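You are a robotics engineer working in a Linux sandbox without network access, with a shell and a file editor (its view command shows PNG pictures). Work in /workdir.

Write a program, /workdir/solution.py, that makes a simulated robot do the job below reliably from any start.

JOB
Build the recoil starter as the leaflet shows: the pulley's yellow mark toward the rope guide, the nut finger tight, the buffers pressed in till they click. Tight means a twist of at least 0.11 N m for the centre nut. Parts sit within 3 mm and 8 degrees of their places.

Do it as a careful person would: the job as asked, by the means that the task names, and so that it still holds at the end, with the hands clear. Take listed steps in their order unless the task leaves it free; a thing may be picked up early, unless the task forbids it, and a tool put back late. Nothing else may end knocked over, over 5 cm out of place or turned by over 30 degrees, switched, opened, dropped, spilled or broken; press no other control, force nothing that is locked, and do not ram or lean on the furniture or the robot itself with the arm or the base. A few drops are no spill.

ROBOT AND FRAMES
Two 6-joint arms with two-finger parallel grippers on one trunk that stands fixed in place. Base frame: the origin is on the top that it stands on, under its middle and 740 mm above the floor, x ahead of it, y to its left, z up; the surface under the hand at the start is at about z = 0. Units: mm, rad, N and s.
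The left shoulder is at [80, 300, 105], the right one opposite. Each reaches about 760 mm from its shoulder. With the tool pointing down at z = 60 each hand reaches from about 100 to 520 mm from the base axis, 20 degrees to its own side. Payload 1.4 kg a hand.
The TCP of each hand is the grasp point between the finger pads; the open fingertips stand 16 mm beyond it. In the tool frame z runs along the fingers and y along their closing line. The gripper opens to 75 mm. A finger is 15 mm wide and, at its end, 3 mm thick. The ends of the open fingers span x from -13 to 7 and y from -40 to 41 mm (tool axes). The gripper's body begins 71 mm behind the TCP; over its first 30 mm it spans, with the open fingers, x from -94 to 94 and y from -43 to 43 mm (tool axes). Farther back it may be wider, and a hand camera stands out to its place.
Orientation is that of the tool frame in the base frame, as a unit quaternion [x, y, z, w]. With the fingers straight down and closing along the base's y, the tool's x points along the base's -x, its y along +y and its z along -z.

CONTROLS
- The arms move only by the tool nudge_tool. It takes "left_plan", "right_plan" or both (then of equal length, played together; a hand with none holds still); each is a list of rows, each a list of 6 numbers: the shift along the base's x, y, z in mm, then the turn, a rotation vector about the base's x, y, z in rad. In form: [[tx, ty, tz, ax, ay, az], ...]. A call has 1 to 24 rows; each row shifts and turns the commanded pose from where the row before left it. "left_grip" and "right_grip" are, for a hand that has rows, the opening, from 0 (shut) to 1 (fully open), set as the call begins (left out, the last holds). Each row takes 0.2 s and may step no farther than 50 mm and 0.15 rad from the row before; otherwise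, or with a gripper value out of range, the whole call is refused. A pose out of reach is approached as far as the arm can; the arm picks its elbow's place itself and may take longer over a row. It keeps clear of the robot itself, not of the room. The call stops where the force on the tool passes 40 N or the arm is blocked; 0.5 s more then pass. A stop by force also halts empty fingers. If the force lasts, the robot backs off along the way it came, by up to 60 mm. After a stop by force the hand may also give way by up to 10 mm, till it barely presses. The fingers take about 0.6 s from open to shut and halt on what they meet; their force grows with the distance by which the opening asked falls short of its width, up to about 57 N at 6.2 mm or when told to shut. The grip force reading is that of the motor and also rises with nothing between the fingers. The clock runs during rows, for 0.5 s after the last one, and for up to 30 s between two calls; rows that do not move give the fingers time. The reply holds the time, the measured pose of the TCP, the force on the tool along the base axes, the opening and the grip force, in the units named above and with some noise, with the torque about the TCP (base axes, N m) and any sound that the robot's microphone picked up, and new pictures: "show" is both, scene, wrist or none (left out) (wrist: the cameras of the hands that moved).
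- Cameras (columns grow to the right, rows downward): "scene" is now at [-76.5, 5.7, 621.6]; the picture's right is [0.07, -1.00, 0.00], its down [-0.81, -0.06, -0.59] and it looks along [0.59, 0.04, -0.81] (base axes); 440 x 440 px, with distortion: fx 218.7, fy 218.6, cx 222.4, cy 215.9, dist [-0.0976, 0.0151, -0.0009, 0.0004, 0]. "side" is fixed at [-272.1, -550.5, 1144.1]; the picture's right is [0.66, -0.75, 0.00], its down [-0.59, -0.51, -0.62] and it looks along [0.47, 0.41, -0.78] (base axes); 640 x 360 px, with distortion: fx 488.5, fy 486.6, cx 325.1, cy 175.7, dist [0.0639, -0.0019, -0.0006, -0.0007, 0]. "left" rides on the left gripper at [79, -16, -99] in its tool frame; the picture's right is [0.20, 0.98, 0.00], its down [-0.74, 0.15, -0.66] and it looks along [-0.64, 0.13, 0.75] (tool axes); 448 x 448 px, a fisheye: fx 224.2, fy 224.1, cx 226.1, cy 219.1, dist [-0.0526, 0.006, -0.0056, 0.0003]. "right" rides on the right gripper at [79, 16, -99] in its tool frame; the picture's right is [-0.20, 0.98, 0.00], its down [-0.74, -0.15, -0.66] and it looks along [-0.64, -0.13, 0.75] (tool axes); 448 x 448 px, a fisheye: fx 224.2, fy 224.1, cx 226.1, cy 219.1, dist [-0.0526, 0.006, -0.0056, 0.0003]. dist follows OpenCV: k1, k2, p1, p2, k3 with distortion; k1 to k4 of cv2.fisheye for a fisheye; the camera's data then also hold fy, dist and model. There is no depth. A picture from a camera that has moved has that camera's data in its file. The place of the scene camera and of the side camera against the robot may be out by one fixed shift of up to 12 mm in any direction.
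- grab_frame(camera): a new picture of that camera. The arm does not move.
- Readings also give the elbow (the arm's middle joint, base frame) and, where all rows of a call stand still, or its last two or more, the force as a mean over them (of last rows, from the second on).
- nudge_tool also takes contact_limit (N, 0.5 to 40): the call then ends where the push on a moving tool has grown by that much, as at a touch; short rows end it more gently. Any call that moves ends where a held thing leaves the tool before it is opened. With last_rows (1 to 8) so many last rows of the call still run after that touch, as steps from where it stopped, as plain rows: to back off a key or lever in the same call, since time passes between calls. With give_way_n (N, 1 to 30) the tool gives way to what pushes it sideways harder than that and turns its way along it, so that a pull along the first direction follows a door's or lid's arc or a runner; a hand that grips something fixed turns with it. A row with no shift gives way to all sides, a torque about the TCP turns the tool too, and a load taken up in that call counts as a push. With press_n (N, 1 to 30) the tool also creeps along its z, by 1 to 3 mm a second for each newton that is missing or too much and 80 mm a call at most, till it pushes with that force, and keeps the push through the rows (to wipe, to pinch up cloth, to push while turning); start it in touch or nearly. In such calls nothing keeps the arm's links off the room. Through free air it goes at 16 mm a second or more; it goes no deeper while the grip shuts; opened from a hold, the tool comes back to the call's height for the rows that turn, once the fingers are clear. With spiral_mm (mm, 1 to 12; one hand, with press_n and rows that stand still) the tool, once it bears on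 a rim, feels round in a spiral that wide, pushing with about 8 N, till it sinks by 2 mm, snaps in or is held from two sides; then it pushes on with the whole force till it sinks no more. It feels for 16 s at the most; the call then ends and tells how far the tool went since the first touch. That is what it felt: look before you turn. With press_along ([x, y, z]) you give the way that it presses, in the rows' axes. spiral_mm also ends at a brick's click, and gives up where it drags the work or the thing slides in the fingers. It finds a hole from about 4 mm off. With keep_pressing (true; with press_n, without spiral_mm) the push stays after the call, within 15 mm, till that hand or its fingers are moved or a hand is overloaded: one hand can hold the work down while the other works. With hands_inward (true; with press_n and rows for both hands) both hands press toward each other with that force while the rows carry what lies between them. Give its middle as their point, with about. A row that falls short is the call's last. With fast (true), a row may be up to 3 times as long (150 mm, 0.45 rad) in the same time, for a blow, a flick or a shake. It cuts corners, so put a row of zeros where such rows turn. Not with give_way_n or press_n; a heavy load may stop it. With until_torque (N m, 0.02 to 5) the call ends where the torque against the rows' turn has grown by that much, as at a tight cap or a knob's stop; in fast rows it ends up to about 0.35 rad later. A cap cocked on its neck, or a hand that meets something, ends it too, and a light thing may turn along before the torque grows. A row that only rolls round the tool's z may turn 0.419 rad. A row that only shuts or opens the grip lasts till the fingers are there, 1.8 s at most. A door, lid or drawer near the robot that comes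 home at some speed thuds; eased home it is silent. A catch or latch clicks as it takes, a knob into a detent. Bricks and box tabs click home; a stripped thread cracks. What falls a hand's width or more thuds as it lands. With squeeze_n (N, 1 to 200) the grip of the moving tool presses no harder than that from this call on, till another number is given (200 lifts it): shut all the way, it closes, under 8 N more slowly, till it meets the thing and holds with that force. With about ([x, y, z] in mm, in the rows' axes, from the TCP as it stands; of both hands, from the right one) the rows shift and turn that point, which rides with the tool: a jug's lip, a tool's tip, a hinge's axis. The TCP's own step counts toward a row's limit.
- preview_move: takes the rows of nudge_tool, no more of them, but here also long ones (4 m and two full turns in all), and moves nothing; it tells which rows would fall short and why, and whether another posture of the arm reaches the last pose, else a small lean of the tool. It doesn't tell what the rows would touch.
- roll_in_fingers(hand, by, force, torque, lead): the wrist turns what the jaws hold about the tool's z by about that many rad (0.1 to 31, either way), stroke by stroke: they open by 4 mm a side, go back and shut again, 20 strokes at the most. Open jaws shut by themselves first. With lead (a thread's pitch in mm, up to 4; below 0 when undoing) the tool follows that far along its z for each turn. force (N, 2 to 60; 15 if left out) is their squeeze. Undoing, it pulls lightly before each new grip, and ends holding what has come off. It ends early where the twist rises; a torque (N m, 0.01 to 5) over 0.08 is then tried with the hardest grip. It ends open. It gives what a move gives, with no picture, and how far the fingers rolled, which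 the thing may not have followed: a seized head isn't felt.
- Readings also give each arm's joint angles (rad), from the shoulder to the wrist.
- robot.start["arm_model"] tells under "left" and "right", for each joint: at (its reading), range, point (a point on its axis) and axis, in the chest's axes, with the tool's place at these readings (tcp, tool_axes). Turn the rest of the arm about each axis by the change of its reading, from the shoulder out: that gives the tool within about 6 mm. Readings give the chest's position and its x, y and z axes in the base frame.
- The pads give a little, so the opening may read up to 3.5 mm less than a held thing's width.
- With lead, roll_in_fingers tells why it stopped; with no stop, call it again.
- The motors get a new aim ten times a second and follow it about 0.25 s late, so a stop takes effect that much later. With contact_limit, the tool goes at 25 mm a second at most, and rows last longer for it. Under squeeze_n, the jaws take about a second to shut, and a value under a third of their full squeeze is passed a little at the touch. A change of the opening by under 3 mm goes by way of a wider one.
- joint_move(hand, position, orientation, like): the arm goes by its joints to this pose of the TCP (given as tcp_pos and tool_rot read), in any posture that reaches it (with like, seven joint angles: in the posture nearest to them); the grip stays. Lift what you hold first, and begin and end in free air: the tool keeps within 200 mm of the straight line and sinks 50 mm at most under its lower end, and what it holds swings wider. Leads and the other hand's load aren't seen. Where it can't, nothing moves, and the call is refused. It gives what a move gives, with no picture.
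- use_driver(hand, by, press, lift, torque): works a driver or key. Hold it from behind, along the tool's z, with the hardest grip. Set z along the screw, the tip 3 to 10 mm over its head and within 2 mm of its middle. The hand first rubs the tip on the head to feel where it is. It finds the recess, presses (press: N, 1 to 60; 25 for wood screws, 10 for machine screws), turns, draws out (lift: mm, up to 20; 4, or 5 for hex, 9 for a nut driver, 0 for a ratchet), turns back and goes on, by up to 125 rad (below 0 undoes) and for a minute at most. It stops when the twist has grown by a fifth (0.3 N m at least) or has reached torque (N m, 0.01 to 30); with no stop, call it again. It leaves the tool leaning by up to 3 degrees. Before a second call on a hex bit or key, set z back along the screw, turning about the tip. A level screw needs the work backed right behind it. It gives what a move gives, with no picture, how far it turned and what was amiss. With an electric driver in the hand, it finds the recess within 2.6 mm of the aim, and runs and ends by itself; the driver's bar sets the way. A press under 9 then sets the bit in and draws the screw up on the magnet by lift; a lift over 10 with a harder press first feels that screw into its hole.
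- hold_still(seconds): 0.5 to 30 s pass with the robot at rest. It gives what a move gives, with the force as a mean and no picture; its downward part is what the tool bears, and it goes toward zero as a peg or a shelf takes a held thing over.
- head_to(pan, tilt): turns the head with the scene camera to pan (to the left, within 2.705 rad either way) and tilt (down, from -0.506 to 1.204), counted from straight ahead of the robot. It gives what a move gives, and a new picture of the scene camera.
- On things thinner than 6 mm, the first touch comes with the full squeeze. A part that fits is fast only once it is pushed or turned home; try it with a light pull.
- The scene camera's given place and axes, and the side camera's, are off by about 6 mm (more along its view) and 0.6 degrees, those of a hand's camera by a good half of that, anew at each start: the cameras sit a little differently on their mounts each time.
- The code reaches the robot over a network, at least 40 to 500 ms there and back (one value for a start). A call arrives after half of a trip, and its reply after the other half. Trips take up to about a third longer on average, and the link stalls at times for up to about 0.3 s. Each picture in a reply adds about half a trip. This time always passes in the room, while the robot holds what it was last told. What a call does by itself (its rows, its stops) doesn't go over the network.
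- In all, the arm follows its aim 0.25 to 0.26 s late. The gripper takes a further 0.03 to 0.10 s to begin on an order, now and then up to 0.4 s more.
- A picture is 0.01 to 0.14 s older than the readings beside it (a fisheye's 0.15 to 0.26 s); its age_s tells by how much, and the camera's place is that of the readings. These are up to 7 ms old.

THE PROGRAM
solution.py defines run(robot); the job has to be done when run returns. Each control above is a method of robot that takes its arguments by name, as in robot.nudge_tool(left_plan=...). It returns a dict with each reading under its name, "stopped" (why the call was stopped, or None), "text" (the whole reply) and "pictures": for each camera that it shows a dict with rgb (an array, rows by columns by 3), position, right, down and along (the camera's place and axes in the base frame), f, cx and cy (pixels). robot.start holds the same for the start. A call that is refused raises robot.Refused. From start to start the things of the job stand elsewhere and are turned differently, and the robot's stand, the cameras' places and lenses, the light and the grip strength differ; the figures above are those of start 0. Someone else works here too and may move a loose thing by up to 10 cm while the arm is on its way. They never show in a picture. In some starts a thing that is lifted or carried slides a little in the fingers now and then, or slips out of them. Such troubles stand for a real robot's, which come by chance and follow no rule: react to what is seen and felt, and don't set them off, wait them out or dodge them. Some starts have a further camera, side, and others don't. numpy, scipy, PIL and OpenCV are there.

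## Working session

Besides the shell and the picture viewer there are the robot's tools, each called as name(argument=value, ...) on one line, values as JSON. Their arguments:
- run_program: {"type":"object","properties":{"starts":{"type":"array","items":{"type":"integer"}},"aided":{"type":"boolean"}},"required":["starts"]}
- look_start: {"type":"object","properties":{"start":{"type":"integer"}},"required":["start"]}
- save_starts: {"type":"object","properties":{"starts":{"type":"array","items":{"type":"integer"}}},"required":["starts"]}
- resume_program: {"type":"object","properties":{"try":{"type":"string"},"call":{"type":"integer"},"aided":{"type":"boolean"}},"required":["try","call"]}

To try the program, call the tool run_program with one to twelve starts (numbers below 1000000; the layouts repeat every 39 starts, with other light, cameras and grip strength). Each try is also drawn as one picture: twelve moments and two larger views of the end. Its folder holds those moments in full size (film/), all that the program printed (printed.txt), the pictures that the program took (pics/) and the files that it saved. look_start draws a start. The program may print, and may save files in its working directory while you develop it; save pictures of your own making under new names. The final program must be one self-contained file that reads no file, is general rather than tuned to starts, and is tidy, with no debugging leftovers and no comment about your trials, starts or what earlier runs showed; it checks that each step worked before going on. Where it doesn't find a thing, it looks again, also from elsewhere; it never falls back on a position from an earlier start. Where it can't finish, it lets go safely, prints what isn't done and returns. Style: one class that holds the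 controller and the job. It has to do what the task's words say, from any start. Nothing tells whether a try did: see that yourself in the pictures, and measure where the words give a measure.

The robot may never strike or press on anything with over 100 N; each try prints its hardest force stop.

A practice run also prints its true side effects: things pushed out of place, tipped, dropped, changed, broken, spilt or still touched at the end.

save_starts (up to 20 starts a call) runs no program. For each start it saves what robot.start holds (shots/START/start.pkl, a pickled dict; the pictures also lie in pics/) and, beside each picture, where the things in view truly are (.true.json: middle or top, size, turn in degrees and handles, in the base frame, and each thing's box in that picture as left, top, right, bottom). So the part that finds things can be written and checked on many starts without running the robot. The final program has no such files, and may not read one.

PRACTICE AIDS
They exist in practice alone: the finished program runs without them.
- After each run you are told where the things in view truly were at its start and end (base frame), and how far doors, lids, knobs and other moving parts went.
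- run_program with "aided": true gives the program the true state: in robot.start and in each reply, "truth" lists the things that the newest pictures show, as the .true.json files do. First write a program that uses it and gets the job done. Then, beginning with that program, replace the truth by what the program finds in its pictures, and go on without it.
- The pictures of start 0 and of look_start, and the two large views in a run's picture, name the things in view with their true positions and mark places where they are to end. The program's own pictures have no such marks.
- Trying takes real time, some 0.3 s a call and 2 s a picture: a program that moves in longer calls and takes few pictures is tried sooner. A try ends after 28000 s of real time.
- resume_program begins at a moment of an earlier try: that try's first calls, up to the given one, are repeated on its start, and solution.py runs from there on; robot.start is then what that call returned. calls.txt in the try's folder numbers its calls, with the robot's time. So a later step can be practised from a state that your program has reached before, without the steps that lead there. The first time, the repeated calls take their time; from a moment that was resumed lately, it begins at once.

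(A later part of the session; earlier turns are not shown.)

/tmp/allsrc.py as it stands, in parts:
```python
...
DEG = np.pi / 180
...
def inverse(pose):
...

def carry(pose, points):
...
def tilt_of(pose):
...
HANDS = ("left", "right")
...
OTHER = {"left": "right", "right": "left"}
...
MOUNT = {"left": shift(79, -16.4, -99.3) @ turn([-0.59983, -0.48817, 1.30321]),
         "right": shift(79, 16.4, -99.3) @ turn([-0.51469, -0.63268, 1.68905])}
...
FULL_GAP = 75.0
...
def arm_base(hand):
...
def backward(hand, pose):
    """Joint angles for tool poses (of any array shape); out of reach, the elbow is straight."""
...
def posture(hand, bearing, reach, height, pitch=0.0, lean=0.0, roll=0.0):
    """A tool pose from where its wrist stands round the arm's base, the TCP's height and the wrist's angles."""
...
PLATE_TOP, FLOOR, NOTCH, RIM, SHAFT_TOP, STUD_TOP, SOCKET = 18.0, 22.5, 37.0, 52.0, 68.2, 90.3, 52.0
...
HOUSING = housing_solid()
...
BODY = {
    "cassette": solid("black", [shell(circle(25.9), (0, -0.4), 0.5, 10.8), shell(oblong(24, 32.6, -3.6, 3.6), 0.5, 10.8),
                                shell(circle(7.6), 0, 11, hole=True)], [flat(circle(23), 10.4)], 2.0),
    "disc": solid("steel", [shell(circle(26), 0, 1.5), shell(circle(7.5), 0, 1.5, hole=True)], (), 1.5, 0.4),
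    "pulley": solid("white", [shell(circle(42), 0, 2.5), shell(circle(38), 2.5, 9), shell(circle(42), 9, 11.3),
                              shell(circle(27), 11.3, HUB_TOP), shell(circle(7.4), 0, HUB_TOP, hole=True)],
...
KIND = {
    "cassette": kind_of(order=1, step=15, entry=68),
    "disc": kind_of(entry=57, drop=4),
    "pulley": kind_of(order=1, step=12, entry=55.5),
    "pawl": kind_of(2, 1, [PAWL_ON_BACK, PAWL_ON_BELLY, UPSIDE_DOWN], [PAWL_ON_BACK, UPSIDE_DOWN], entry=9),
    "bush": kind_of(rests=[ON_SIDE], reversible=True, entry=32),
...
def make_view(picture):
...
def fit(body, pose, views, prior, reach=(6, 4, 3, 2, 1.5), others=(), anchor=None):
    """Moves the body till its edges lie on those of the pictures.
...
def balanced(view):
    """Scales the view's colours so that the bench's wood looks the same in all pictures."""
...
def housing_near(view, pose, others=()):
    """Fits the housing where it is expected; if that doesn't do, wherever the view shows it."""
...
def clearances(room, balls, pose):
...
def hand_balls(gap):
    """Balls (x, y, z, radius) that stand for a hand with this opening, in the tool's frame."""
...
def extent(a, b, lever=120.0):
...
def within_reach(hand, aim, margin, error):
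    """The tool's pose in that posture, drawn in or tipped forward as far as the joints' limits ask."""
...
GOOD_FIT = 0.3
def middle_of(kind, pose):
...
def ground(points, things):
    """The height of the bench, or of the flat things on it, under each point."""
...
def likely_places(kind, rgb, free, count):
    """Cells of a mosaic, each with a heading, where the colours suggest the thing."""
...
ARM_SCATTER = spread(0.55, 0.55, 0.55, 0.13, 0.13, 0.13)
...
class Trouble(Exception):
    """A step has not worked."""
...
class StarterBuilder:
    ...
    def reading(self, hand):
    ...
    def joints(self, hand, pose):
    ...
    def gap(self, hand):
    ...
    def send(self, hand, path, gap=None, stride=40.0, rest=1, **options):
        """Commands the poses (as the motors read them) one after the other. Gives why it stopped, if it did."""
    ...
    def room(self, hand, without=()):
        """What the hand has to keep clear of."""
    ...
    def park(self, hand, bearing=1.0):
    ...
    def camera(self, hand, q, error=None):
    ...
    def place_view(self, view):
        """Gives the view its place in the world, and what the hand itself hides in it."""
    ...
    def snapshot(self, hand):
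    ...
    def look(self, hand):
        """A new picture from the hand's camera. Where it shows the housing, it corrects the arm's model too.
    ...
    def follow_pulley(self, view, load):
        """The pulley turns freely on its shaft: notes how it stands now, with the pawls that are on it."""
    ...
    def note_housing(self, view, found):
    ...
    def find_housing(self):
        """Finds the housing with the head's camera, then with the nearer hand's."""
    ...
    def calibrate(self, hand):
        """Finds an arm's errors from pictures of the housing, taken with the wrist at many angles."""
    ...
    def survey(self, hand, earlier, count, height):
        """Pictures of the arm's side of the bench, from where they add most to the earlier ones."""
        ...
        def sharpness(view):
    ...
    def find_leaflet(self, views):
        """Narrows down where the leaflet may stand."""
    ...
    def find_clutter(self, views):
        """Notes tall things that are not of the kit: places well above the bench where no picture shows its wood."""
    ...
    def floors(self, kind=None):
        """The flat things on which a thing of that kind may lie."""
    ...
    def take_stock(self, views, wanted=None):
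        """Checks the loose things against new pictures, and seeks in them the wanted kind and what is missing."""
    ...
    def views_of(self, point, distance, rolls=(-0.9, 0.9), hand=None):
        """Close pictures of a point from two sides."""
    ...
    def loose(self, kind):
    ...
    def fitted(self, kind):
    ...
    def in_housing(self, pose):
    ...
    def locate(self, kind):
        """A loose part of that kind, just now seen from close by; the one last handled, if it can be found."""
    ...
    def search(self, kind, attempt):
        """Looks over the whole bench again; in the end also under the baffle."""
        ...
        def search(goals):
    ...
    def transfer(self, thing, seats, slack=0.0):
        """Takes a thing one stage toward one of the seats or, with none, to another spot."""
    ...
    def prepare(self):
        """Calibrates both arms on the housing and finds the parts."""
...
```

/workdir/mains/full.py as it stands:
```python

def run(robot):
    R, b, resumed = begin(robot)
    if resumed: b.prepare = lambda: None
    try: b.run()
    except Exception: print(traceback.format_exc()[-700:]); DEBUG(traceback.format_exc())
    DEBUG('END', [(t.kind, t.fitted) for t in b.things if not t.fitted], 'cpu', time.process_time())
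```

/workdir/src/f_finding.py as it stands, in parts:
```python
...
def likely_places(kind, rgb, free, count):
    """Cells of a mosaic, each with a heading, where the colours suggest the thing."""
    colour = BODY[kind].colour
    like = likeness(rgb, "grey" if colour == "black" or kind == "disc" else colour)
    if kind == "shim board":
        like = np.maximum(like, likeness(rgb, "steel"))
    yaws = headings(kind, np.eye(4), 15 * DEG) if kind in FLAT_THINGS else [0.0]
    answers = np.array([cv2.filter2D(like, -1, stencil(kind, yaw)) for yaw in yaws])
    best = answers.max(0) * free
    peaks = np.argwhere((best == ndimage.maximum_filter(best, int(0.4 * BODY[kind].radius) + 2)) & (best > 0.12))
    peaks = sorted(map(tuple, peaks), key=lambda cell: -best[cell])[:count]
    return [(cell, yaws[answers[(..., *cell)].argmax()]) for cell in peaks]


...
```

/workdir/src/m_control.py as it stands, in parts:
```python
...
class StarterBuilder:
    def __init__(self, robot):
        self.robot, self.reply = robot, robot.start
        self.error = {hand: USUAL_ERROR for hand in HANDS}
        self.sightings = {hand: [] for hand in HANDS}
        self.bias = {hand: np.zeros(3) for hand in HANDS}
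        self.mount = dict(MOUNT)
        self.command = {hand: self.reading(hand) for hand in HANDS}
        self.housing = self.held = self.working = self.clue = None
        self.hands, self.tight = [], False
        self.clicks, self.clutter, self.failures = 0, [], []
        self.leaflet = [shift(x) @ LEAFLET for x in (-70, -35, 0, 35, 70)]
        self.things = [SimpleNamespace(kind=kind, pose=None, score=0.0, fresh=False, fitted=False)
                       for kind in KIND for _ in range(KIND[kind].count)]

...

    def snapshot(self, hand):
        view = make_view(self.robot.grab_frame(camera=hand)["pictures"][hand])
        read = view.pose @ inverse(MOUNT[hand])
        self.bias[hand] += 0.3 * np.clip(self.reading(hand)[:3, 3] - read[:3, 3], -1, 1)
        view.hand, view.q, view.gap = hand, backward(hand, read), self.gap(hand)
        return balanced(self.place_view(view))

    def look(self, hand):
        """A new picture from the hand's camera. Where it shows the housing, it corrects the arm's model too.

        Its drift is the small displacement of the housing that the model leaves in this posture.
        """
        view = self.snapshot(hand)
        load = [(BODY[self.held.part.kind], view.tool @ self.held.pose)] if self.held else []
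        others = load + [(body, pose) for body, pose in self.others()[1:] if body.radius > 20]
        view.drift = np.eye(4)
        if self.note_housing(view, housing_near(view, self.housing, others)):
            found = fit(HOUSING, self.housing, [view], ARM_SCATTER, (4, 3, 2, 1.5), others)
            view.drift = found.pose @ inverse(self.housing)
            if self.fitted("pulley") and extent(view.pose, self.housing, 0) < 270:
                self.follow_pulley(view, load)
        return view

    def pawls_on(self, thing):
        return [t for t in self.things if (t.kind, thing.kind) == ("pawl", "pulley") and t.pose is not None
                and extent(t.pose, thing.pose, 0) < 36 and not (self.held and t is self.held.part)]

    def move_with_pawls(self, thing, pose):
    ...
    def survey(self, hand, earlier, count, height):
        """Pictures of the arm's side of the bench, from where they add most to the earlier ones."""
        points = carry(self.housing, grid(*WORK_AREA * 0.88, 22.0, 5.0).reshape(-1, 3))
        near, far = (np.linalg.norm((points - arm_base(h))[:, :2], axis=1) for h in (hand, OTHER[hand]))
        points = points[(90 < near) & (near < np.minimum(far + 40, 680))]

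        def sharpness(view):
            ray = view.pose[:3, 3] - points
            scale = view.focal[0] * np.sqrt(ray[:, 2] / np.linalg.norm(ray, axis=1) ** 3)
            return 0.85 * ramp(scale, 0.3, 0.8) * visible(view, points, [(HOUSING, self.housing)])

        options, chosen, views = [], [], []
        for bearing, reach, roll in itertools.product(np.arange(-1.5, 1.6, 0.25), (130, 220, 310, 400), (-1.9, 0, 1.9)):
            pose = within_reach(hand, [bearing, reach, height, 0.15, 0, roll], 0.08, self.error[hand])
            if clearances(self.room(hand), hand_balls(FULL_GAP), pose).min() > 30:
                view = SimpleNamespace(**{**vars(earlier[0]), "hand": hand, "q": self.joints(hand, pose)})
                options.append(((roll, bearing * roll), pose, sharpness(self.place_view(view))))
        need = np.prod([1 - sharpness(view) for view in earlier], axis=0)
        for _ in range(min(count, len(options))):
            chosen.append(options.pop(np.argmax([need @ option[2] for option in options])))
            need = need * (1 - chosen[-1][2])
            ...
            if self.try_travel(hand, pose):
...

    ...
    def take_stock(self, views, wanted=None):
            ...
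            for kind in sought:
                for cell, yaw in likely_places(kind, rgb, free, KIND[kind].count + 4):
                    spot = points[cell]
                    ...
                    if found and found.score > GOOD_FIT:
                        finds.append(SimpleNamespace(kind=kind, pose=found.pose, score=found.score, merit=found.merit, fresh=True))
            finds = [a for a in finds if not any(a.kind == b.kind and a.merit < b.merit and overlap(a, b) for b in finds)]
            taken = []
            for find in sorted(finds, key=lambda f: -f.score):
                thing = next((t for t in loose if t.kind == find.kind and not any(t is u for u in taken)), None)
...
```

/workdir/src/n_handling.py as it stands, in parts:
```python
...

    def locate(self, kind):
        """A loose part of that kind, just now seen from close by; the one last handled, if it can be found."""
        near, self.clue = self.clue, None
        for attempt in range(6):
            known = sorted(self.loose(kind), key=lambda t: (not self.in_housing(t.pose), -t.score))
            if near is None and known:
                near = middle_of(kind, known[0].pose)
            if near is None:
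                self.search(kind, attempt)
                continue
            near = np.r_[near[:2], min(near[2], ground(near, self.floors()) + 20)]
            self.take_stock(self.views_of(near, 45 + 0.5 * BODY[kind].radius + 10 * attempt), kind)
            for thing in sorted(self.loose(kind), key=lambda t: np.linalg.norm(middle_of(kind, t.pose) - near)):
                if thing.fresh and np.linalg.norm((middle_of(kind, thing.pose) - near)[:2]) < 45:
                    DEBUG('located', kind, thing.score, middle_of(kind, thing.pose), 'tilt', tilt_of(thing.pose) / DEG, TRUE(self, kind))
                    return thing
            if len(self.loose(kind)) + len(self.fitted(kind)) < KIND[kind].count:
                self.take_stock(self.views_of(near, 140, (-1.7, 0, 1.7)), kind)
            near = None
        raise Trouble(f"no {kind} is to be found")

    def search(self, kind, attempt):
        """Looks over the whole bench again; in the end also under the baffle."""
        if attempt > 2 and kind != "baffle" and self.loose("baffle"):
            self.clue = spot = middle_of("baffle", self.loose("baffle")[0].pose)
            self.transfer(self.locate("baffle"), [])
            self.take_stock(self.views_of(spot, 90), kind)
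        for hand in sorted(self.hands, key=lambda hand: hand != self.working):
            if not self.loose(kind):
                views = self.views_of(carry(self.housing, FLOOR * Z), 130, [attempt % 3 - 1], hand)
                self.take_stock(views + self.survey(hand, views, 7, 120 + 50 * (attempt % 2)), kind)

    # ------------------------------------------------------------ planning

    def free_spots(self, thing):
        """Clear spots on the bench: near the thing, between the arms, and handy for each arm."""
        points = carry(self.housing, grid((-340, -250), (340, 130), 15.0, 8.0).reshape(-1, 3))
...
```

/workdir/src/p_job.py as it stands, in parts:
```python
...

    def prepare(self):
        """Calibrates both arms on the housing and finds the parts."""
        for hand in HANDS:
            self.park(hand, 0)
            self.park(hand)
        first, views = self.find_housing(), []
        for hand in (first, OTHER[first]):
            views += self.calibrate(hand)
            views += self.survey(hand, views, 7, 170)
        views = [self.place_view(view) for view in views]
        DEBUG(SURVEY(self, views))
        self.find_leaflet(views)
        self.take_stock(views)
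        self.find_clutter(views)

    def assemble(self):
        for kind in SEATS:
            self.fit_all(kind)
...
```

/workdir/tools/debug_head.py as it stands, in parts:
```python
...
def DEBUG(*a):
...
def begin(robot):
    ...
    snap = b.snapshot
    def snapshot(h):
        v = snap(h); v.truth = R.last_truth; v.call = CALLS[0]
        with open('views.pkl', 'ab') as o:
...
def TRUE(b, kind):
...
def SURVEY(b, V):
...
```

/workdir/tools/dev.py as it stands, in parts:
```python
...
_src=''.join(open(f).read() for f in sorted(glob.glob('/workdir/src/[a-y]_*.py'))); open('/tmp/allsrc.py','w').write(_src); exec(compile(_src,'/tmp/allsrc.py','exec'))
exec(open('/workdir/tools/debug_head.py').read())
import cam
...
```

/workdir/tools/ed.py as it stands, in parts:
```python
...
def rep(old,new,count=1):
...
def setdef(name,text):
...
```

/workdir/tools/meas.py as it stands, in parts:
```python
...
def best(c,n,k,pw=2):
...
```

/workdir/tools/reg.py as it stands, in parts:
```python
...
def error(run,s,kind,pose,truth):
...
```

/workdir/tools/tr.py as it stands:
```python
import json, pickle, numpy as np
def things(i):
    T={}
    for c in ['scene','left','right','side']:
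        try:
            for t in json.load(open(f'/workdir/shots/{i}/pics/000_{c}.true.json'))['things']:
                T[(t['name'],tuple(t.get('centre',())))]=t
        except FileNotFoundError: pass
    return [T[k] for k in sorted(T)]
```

View /workdir/v/a.png

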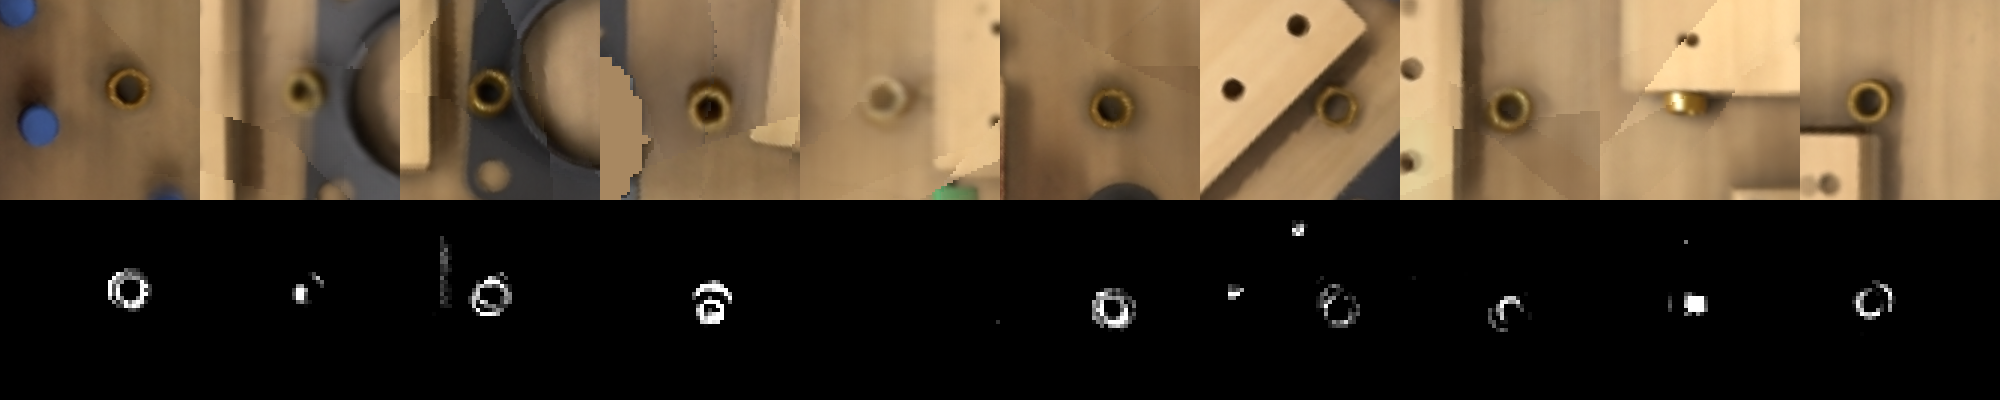

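```bash
cd /workdir; cat > /tmp/e.py <<'E'
from ed import *
rep('''        self.clicks, self.clutter, self.failures = 0, [], []''','''        self.clicks, self.clutter, self.failures, self.hints = 0, [], [], []''')
rep('''merit=found.merit, fresh=True))
''','''merit=found.merit, fresh=True))
                    else:
                        self.hints.append(SimpleNamespace(kind=kind, spot=spot, score=answer + (found.score if found else 0.1)))
''')
rep('''for cell, yaw in likely_places(''','''for cell, yaw, answer in likely_places(''')
rep('''    return [(cell, yaws[answers[(..., *cell)].argmax()]) for cell in peaks]''','''    return [(cell, yaws[answers[(..., *cell)].argmax()], best[cell]) for cell in peaks]''')
rep('''    """Cells of a mosaic, each with a heading, where the colours suggest the thing."""''','''    """Cells of a mosaic where the colours suggest the thing, each with a heading and how strongly they do."""''')
setdef('locate','''    def locate(self, kind):
        """A loose part of that kind, just now seen from close by; the one last handled, if it can be found."""
        near, self.clue, searches = self.clue, None, 0
        for attempt in range(8):
            known = sorted(self.loose(kind), key=lambda t: (not self.in_housing(t.pose), -t.score))
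            if near is None and known:
                near = middle_of(kind, known[0].pose)
            if near is None:
                if searches < 4:
                    self.search(kind, searches)
                searches += 1
                continue
            near = np.r_[near[:2], min(near[2], ground(near, self.floors()) + 20)]
            self.take_stock(self.views_of(near, 45 + 0.5 * BODY[kind].radius + 10 * (attempt % 3)), kind)
            for thing in sorted(self.loose(kind), key=lambda t: np.linalg.norm(middle_of(kind, t.pose) - near)):
                if thing.fresh and np.linalg.norm((middle_of(kind, thing.pose) - near)[:2]) < 45:
                    DEBUG('located', kind, thing.score, middle_of(kind, thing.pose), 'tilt', tilt_of(thing.pose) / DEG, TRUE(self, kind))
                    return thing
            if len(self.loose(kind)) + len(self.fitted(kind)) < KIND[kind].count:
                self.take_stock(self.views_of(near, 140, (-1.7, 0, 1.7)), kind)
            near = None
        raise Trouble(f"no {kind} is to be found")

    def follow_hints(self, kind):
        """Looks closely at the likeliest places where distant pictures have hinted at such a part."""
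        explained = [middle_of(t.kind, t.pose) for t in self.things if t.pose is not None and t.score > 1.5 * GOOD_FIT]
        for _ in range(3):
            self.hints = [hint for hint in self.hints
                          if hint.kind != kind or all(np.linalg.norm((hint.spot - spot)[:2]) > 18 for spot in explained)]
            hints = [hint for hint in self.hints if hint.kind == kind]
            if hints and not self.loose(kind):
                explained.append(max(hints, key=lambda hint: hint.score).spot)
                DEBUG('hint', kind, explained[-1], len(hints))
                self.take_stock(self.views_of(explained[-1] + 5 * Z, 70), kind)
        self.hints = [hint for hint in self.hints if hint.kind != kind]
''')
setdef('search','''    def search(self, kind, attempt):
        """Looks over the whole bench again for a part; at the second attempt, also under the baffle."""
        self.follow_hints(kind)
        if attempt == 1 and kind != "baffle" and self.loose("baffle") and not self.loose(kind):
            self.clue = spot = middle_of("baffle", self.loose("baffle")[0].pose)
            with contextlib.suppress(NoWay):
                self.transfer(self.locate("baffle"), [])
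            self.take_stock(self.views_of(spot, 90), kind)
        for hand in sorted(self.hands, key=lambda hand: hand != self.working):
            if not self.loose(kind):
                views = self.views_of(carry(self.housing, FLOOR * Z), 130, [attempt % 3 - 1], hand)
                self.take_stock(views + self.survey(hand, views, 7, 120 + 50 * (attempt % 2)), kind)
                self.follow_hints(kind)
''')
rep('''points[(90 < near) &''','''points[(55 < near) &''')
rep('''np.minimum(far + 40, 680))]''','''np.minimum(far + 40 + 300 * (OTHER[hand] not in self.hands), 700))]''')
rep('''        for bearing, reach, roll in itertools.product(np.arange(-1.5, 1.6, 0.25), (130, 220, 310, 400), (-1.9, 0, 1.9)):
            pose = within_reach(hand, [bearing, reach, height, 0.15, 0, roll], 0.08, self.error[hand])
            if clearances(self.room(hand), hand_balls(FULL_GAP), pose).min() > 30:
                view = SimpleNamespace(**{**vars(earlier[0]), "hand": hand, "q": self.joints(hand, pose)})''','''        for bearing, reach, roll in itertools.product(np.arange(-1.5, 1.6, 0.25), (140, 220, 310, 400), (-1.9, 0, 1.9)):
            pose = within_reach(hand, [bearing, reach, height, 0.15, 0, roll], 0.08, self.error[hand])
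            if clearances(self.room(hand), hand_balls(FULL_GAP), pose).min() > 30:
                view = SimpleNamespace(**{**vars(self.last_view), "hand": hand, "q": self.joints(hand, pose), "gap": FULL_GAP})''')
rep('''        need = np.prod([1 - sharpness(view) for view in earlier], axis=0)''','''        need = np.prod([np.ones(len(points))] + [1 - sharpness(view) for view in earlier], axis=0)''')
setdef('snapshot','''    def snapshot(self, hand, pause=2):
        self.send(hand, [], rest=pause)
        view = make_view(self.robot.grab_frame(camera=hand)["pictures"][hand])
        read = view.pose @ inverse(MOUNT[hand])
        self.bias[hand] += 0.3 * np.clip(self.reading(hand)[:3, 3] - read[:3, 3], -1, 1)
        view.hand, view.q, view.gap = hand, backward(hand, read), self.gap(hand)
        return balanced(self.place_view(view))
''')
rep('''SimpleNamespace(**{**vars(self.last_view), "hand": hand, "q": self.joints(hand, pose), "gap": FULL_GAP})''','''make_view(self.robot.start["pictures"][hand])
                view.hand, view.q, view.gap = hand, self.joints(hand, pose), FULL_GAP''')
setdef('prepare','''    def prepare(self):
        """Calibrates the arms on the housing and finds the parts. One arm may do if the other is too far off."""
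        for hand in HANDS:
            self.park(hand, 0)
            self.park(hand)
        first = self.find_housing()
        views = self.calibrate(first)
        with contextlib.suppress(Trouble):
            views += self.calibrate(OTHER[first])
        for hand in self.hands[::-1]:
            views += self.survey(hand, views, 14 // len(self.hands), 170)
        views = [self.place_view(view) for view in views]
        DEBUG(SURVEY(self, views))
        self.find_leaflet(views)
        self.take_stock(views)
        self.find_clutter(views)
''')
E
./py /tmp/e.py; ./py tools/ed.py make_view; W=170 ./lg 34 3 | tail -22; ./py -c "
from tr import *
print([(t['name'][-8:],t['centre'][:2]) for t in things(3)])"
```

```text
def make_view(picture):
    pose = shift(*picture["position"])
    pose[:3, :3] = Rotation.from_matrix(np.array([picture[k] for k in ("right", "down", "along")]).T).as_matrix()
    return SimpleNamespace(rgb=np.ascontiguousarray(picture["rgb"], np.uint8), pose=pose, blockers=[], balance=np.ones(3, np.float32),
                           focal=np.array([picture["f"], picture.get("fy", picture["f"])]),
                           centre=np.array([picture["cx"], picture["cy"]]),
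                           dist=np.array(picture.get("dist", np.zeros(5)), float),
                           fisheye=picture.get("model") == "fisheye")

[c21] mount left 0.79 [ 4.05 -2.82 -4.12 0.02 -0. 0. ]
[c41] END [('cassette',False),('disc',False),('pulley',False),('pawl',False),('pawl',False),('bush',False),('retainer',False),('nut',False),('guide',False),('baffle',Fals
[('r baffle', [507.0, 14.0]), ('ntre nut', [344.0, -29.0]), ('d gasket', [450.0, -250.0]), ('r buffer', [180.0, 208.0]), ('r buffer', [197.0, 383.0]), ('r buffer', [283.0, 438.0]), ('r buffer', [446.0, 245.0]), ('der head', [345.0, -215.0]), ('ion bush', [254.0, 1.0]), ('pawl', [119.0, 85.0]), ('pawl', [136.0, 254.0]), ('retainer', [91.0, 487.0]), ('pe guide', [225.0, 577.0]), ('e pulley', [445.0, 533.0]), ('cassette', [291.0, 648.0]), ('ver disc', [324.0, 516.0])]
```

```bash
cd /workdir; cat > /tmp/e.py <<'E'
from ed import *
setdef('look','''    def look(self, hand):
        """A new picture from the hand's camera. Where it shows the housing, it corrects the arm's model too.

        Its drift is the small displacement of the housing that the model leaves in this posture.
        """
        for pause in (2, 10):
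            view = self.snapshot(hand, pause)
            load = [(BODY[self.held.part.kind], view.tool @ self.held.pose)] if self.held else []
            others = load + [(body, pose) for body, pose in self.others()[1:] if body.radius > 20]
            found = housing_near(view, self.housing, others)
            if found.score < 0.27 or extent(found.pose, self.housing) < 12:
                break
        view.drift = np.eye(4)
        if self.note_housing(view, found):
            found = fit(HOUSING, self.housing, [view], ARM_SCATTER, (4, 3, 2, 1.5), others)
            view.drift = found.pose @ inverse(self.housing)
            if self.fitted("pulley") and extent(view.pose, self.housing, 0) < 270:
                self.follow_pulley(view, load)
        return view
''')
rep("def snapshot(self, hand, pause=2):","def snapshot(self, hand, pause=6):")
rep('''        with contextlib.suppress(Trouble):
            views += self.calibrate(OTHER[first])
''','''        if np.linalg.norm(self.housing[:3, 3] - arm_base(OTHER[first])) < 640:
            with contextlib.suppress(Trouble):
                views += self.calibrate(OTHER[first])
''')
E
./py /tmp/e.py; python3 - <<'E'
s=open('/workdir/tools/debug_head.py').read()
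s=s.replace("def snapshot(h):\n        v = snap(h);","def snapshot(h, *a):\n        v = snap(h, *a);")
open('/workdir/tools/debug_head.py','w').write(s)
E
./build mains/full.py; cat sm
```

```text
2157 solution.py
#!/usr/bin/env python3
# ./sm RUN [starts] : one-line story of each try
import sys,glob,re
for d in sorted(glob.glob('/workdir/runs/%03d_start*'%int(sys.argv[1])),key=lambda d:int(d.split('start')[-1])):
    s=d.split('start')[-1]
    if sys.argv[2:] and s not in sys.argv[2:]: continue
    out=[];last=None;n=0
    try: L=open(d+'/log.txt').read().split('\n')
    except OSError: continue
    for l in L:
        m=re.match(r'\[c(\d+) p(\d+) t(\d+)\] +(\S+) ?(.*)',l)
        if not m: continue
        c,p,t,w,r=m.groups()
        if w=='plan':
            k=r.split()[0][:3]; roles=re.findall(r"'([bsl])', \d+, \[",r)
            out.append(((' %s@%s:'%(k,c)) if k!=last else '')+(roles[1] if roles else 'X')); last=k; n=0
        elif w=='insert':
            n+=1
            if n>1: out.append('.')
        elif w=='TROUBLE': out.append('<%s %s>'%(c,r.replace('the ','').replace('something is in hand','hand').replace('is no longer in its place','gone').replace('fingers have ','')[:28]) if 'no way to take' not in r else '!')
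        elif w=='wrench': out.append('W')
        elif w=='END': out.append(' END c%s p%s left=%d %s'%(c,p,r.count('False'),r.split(']')[-1]))
    print(s+':'+''.join(out))
```

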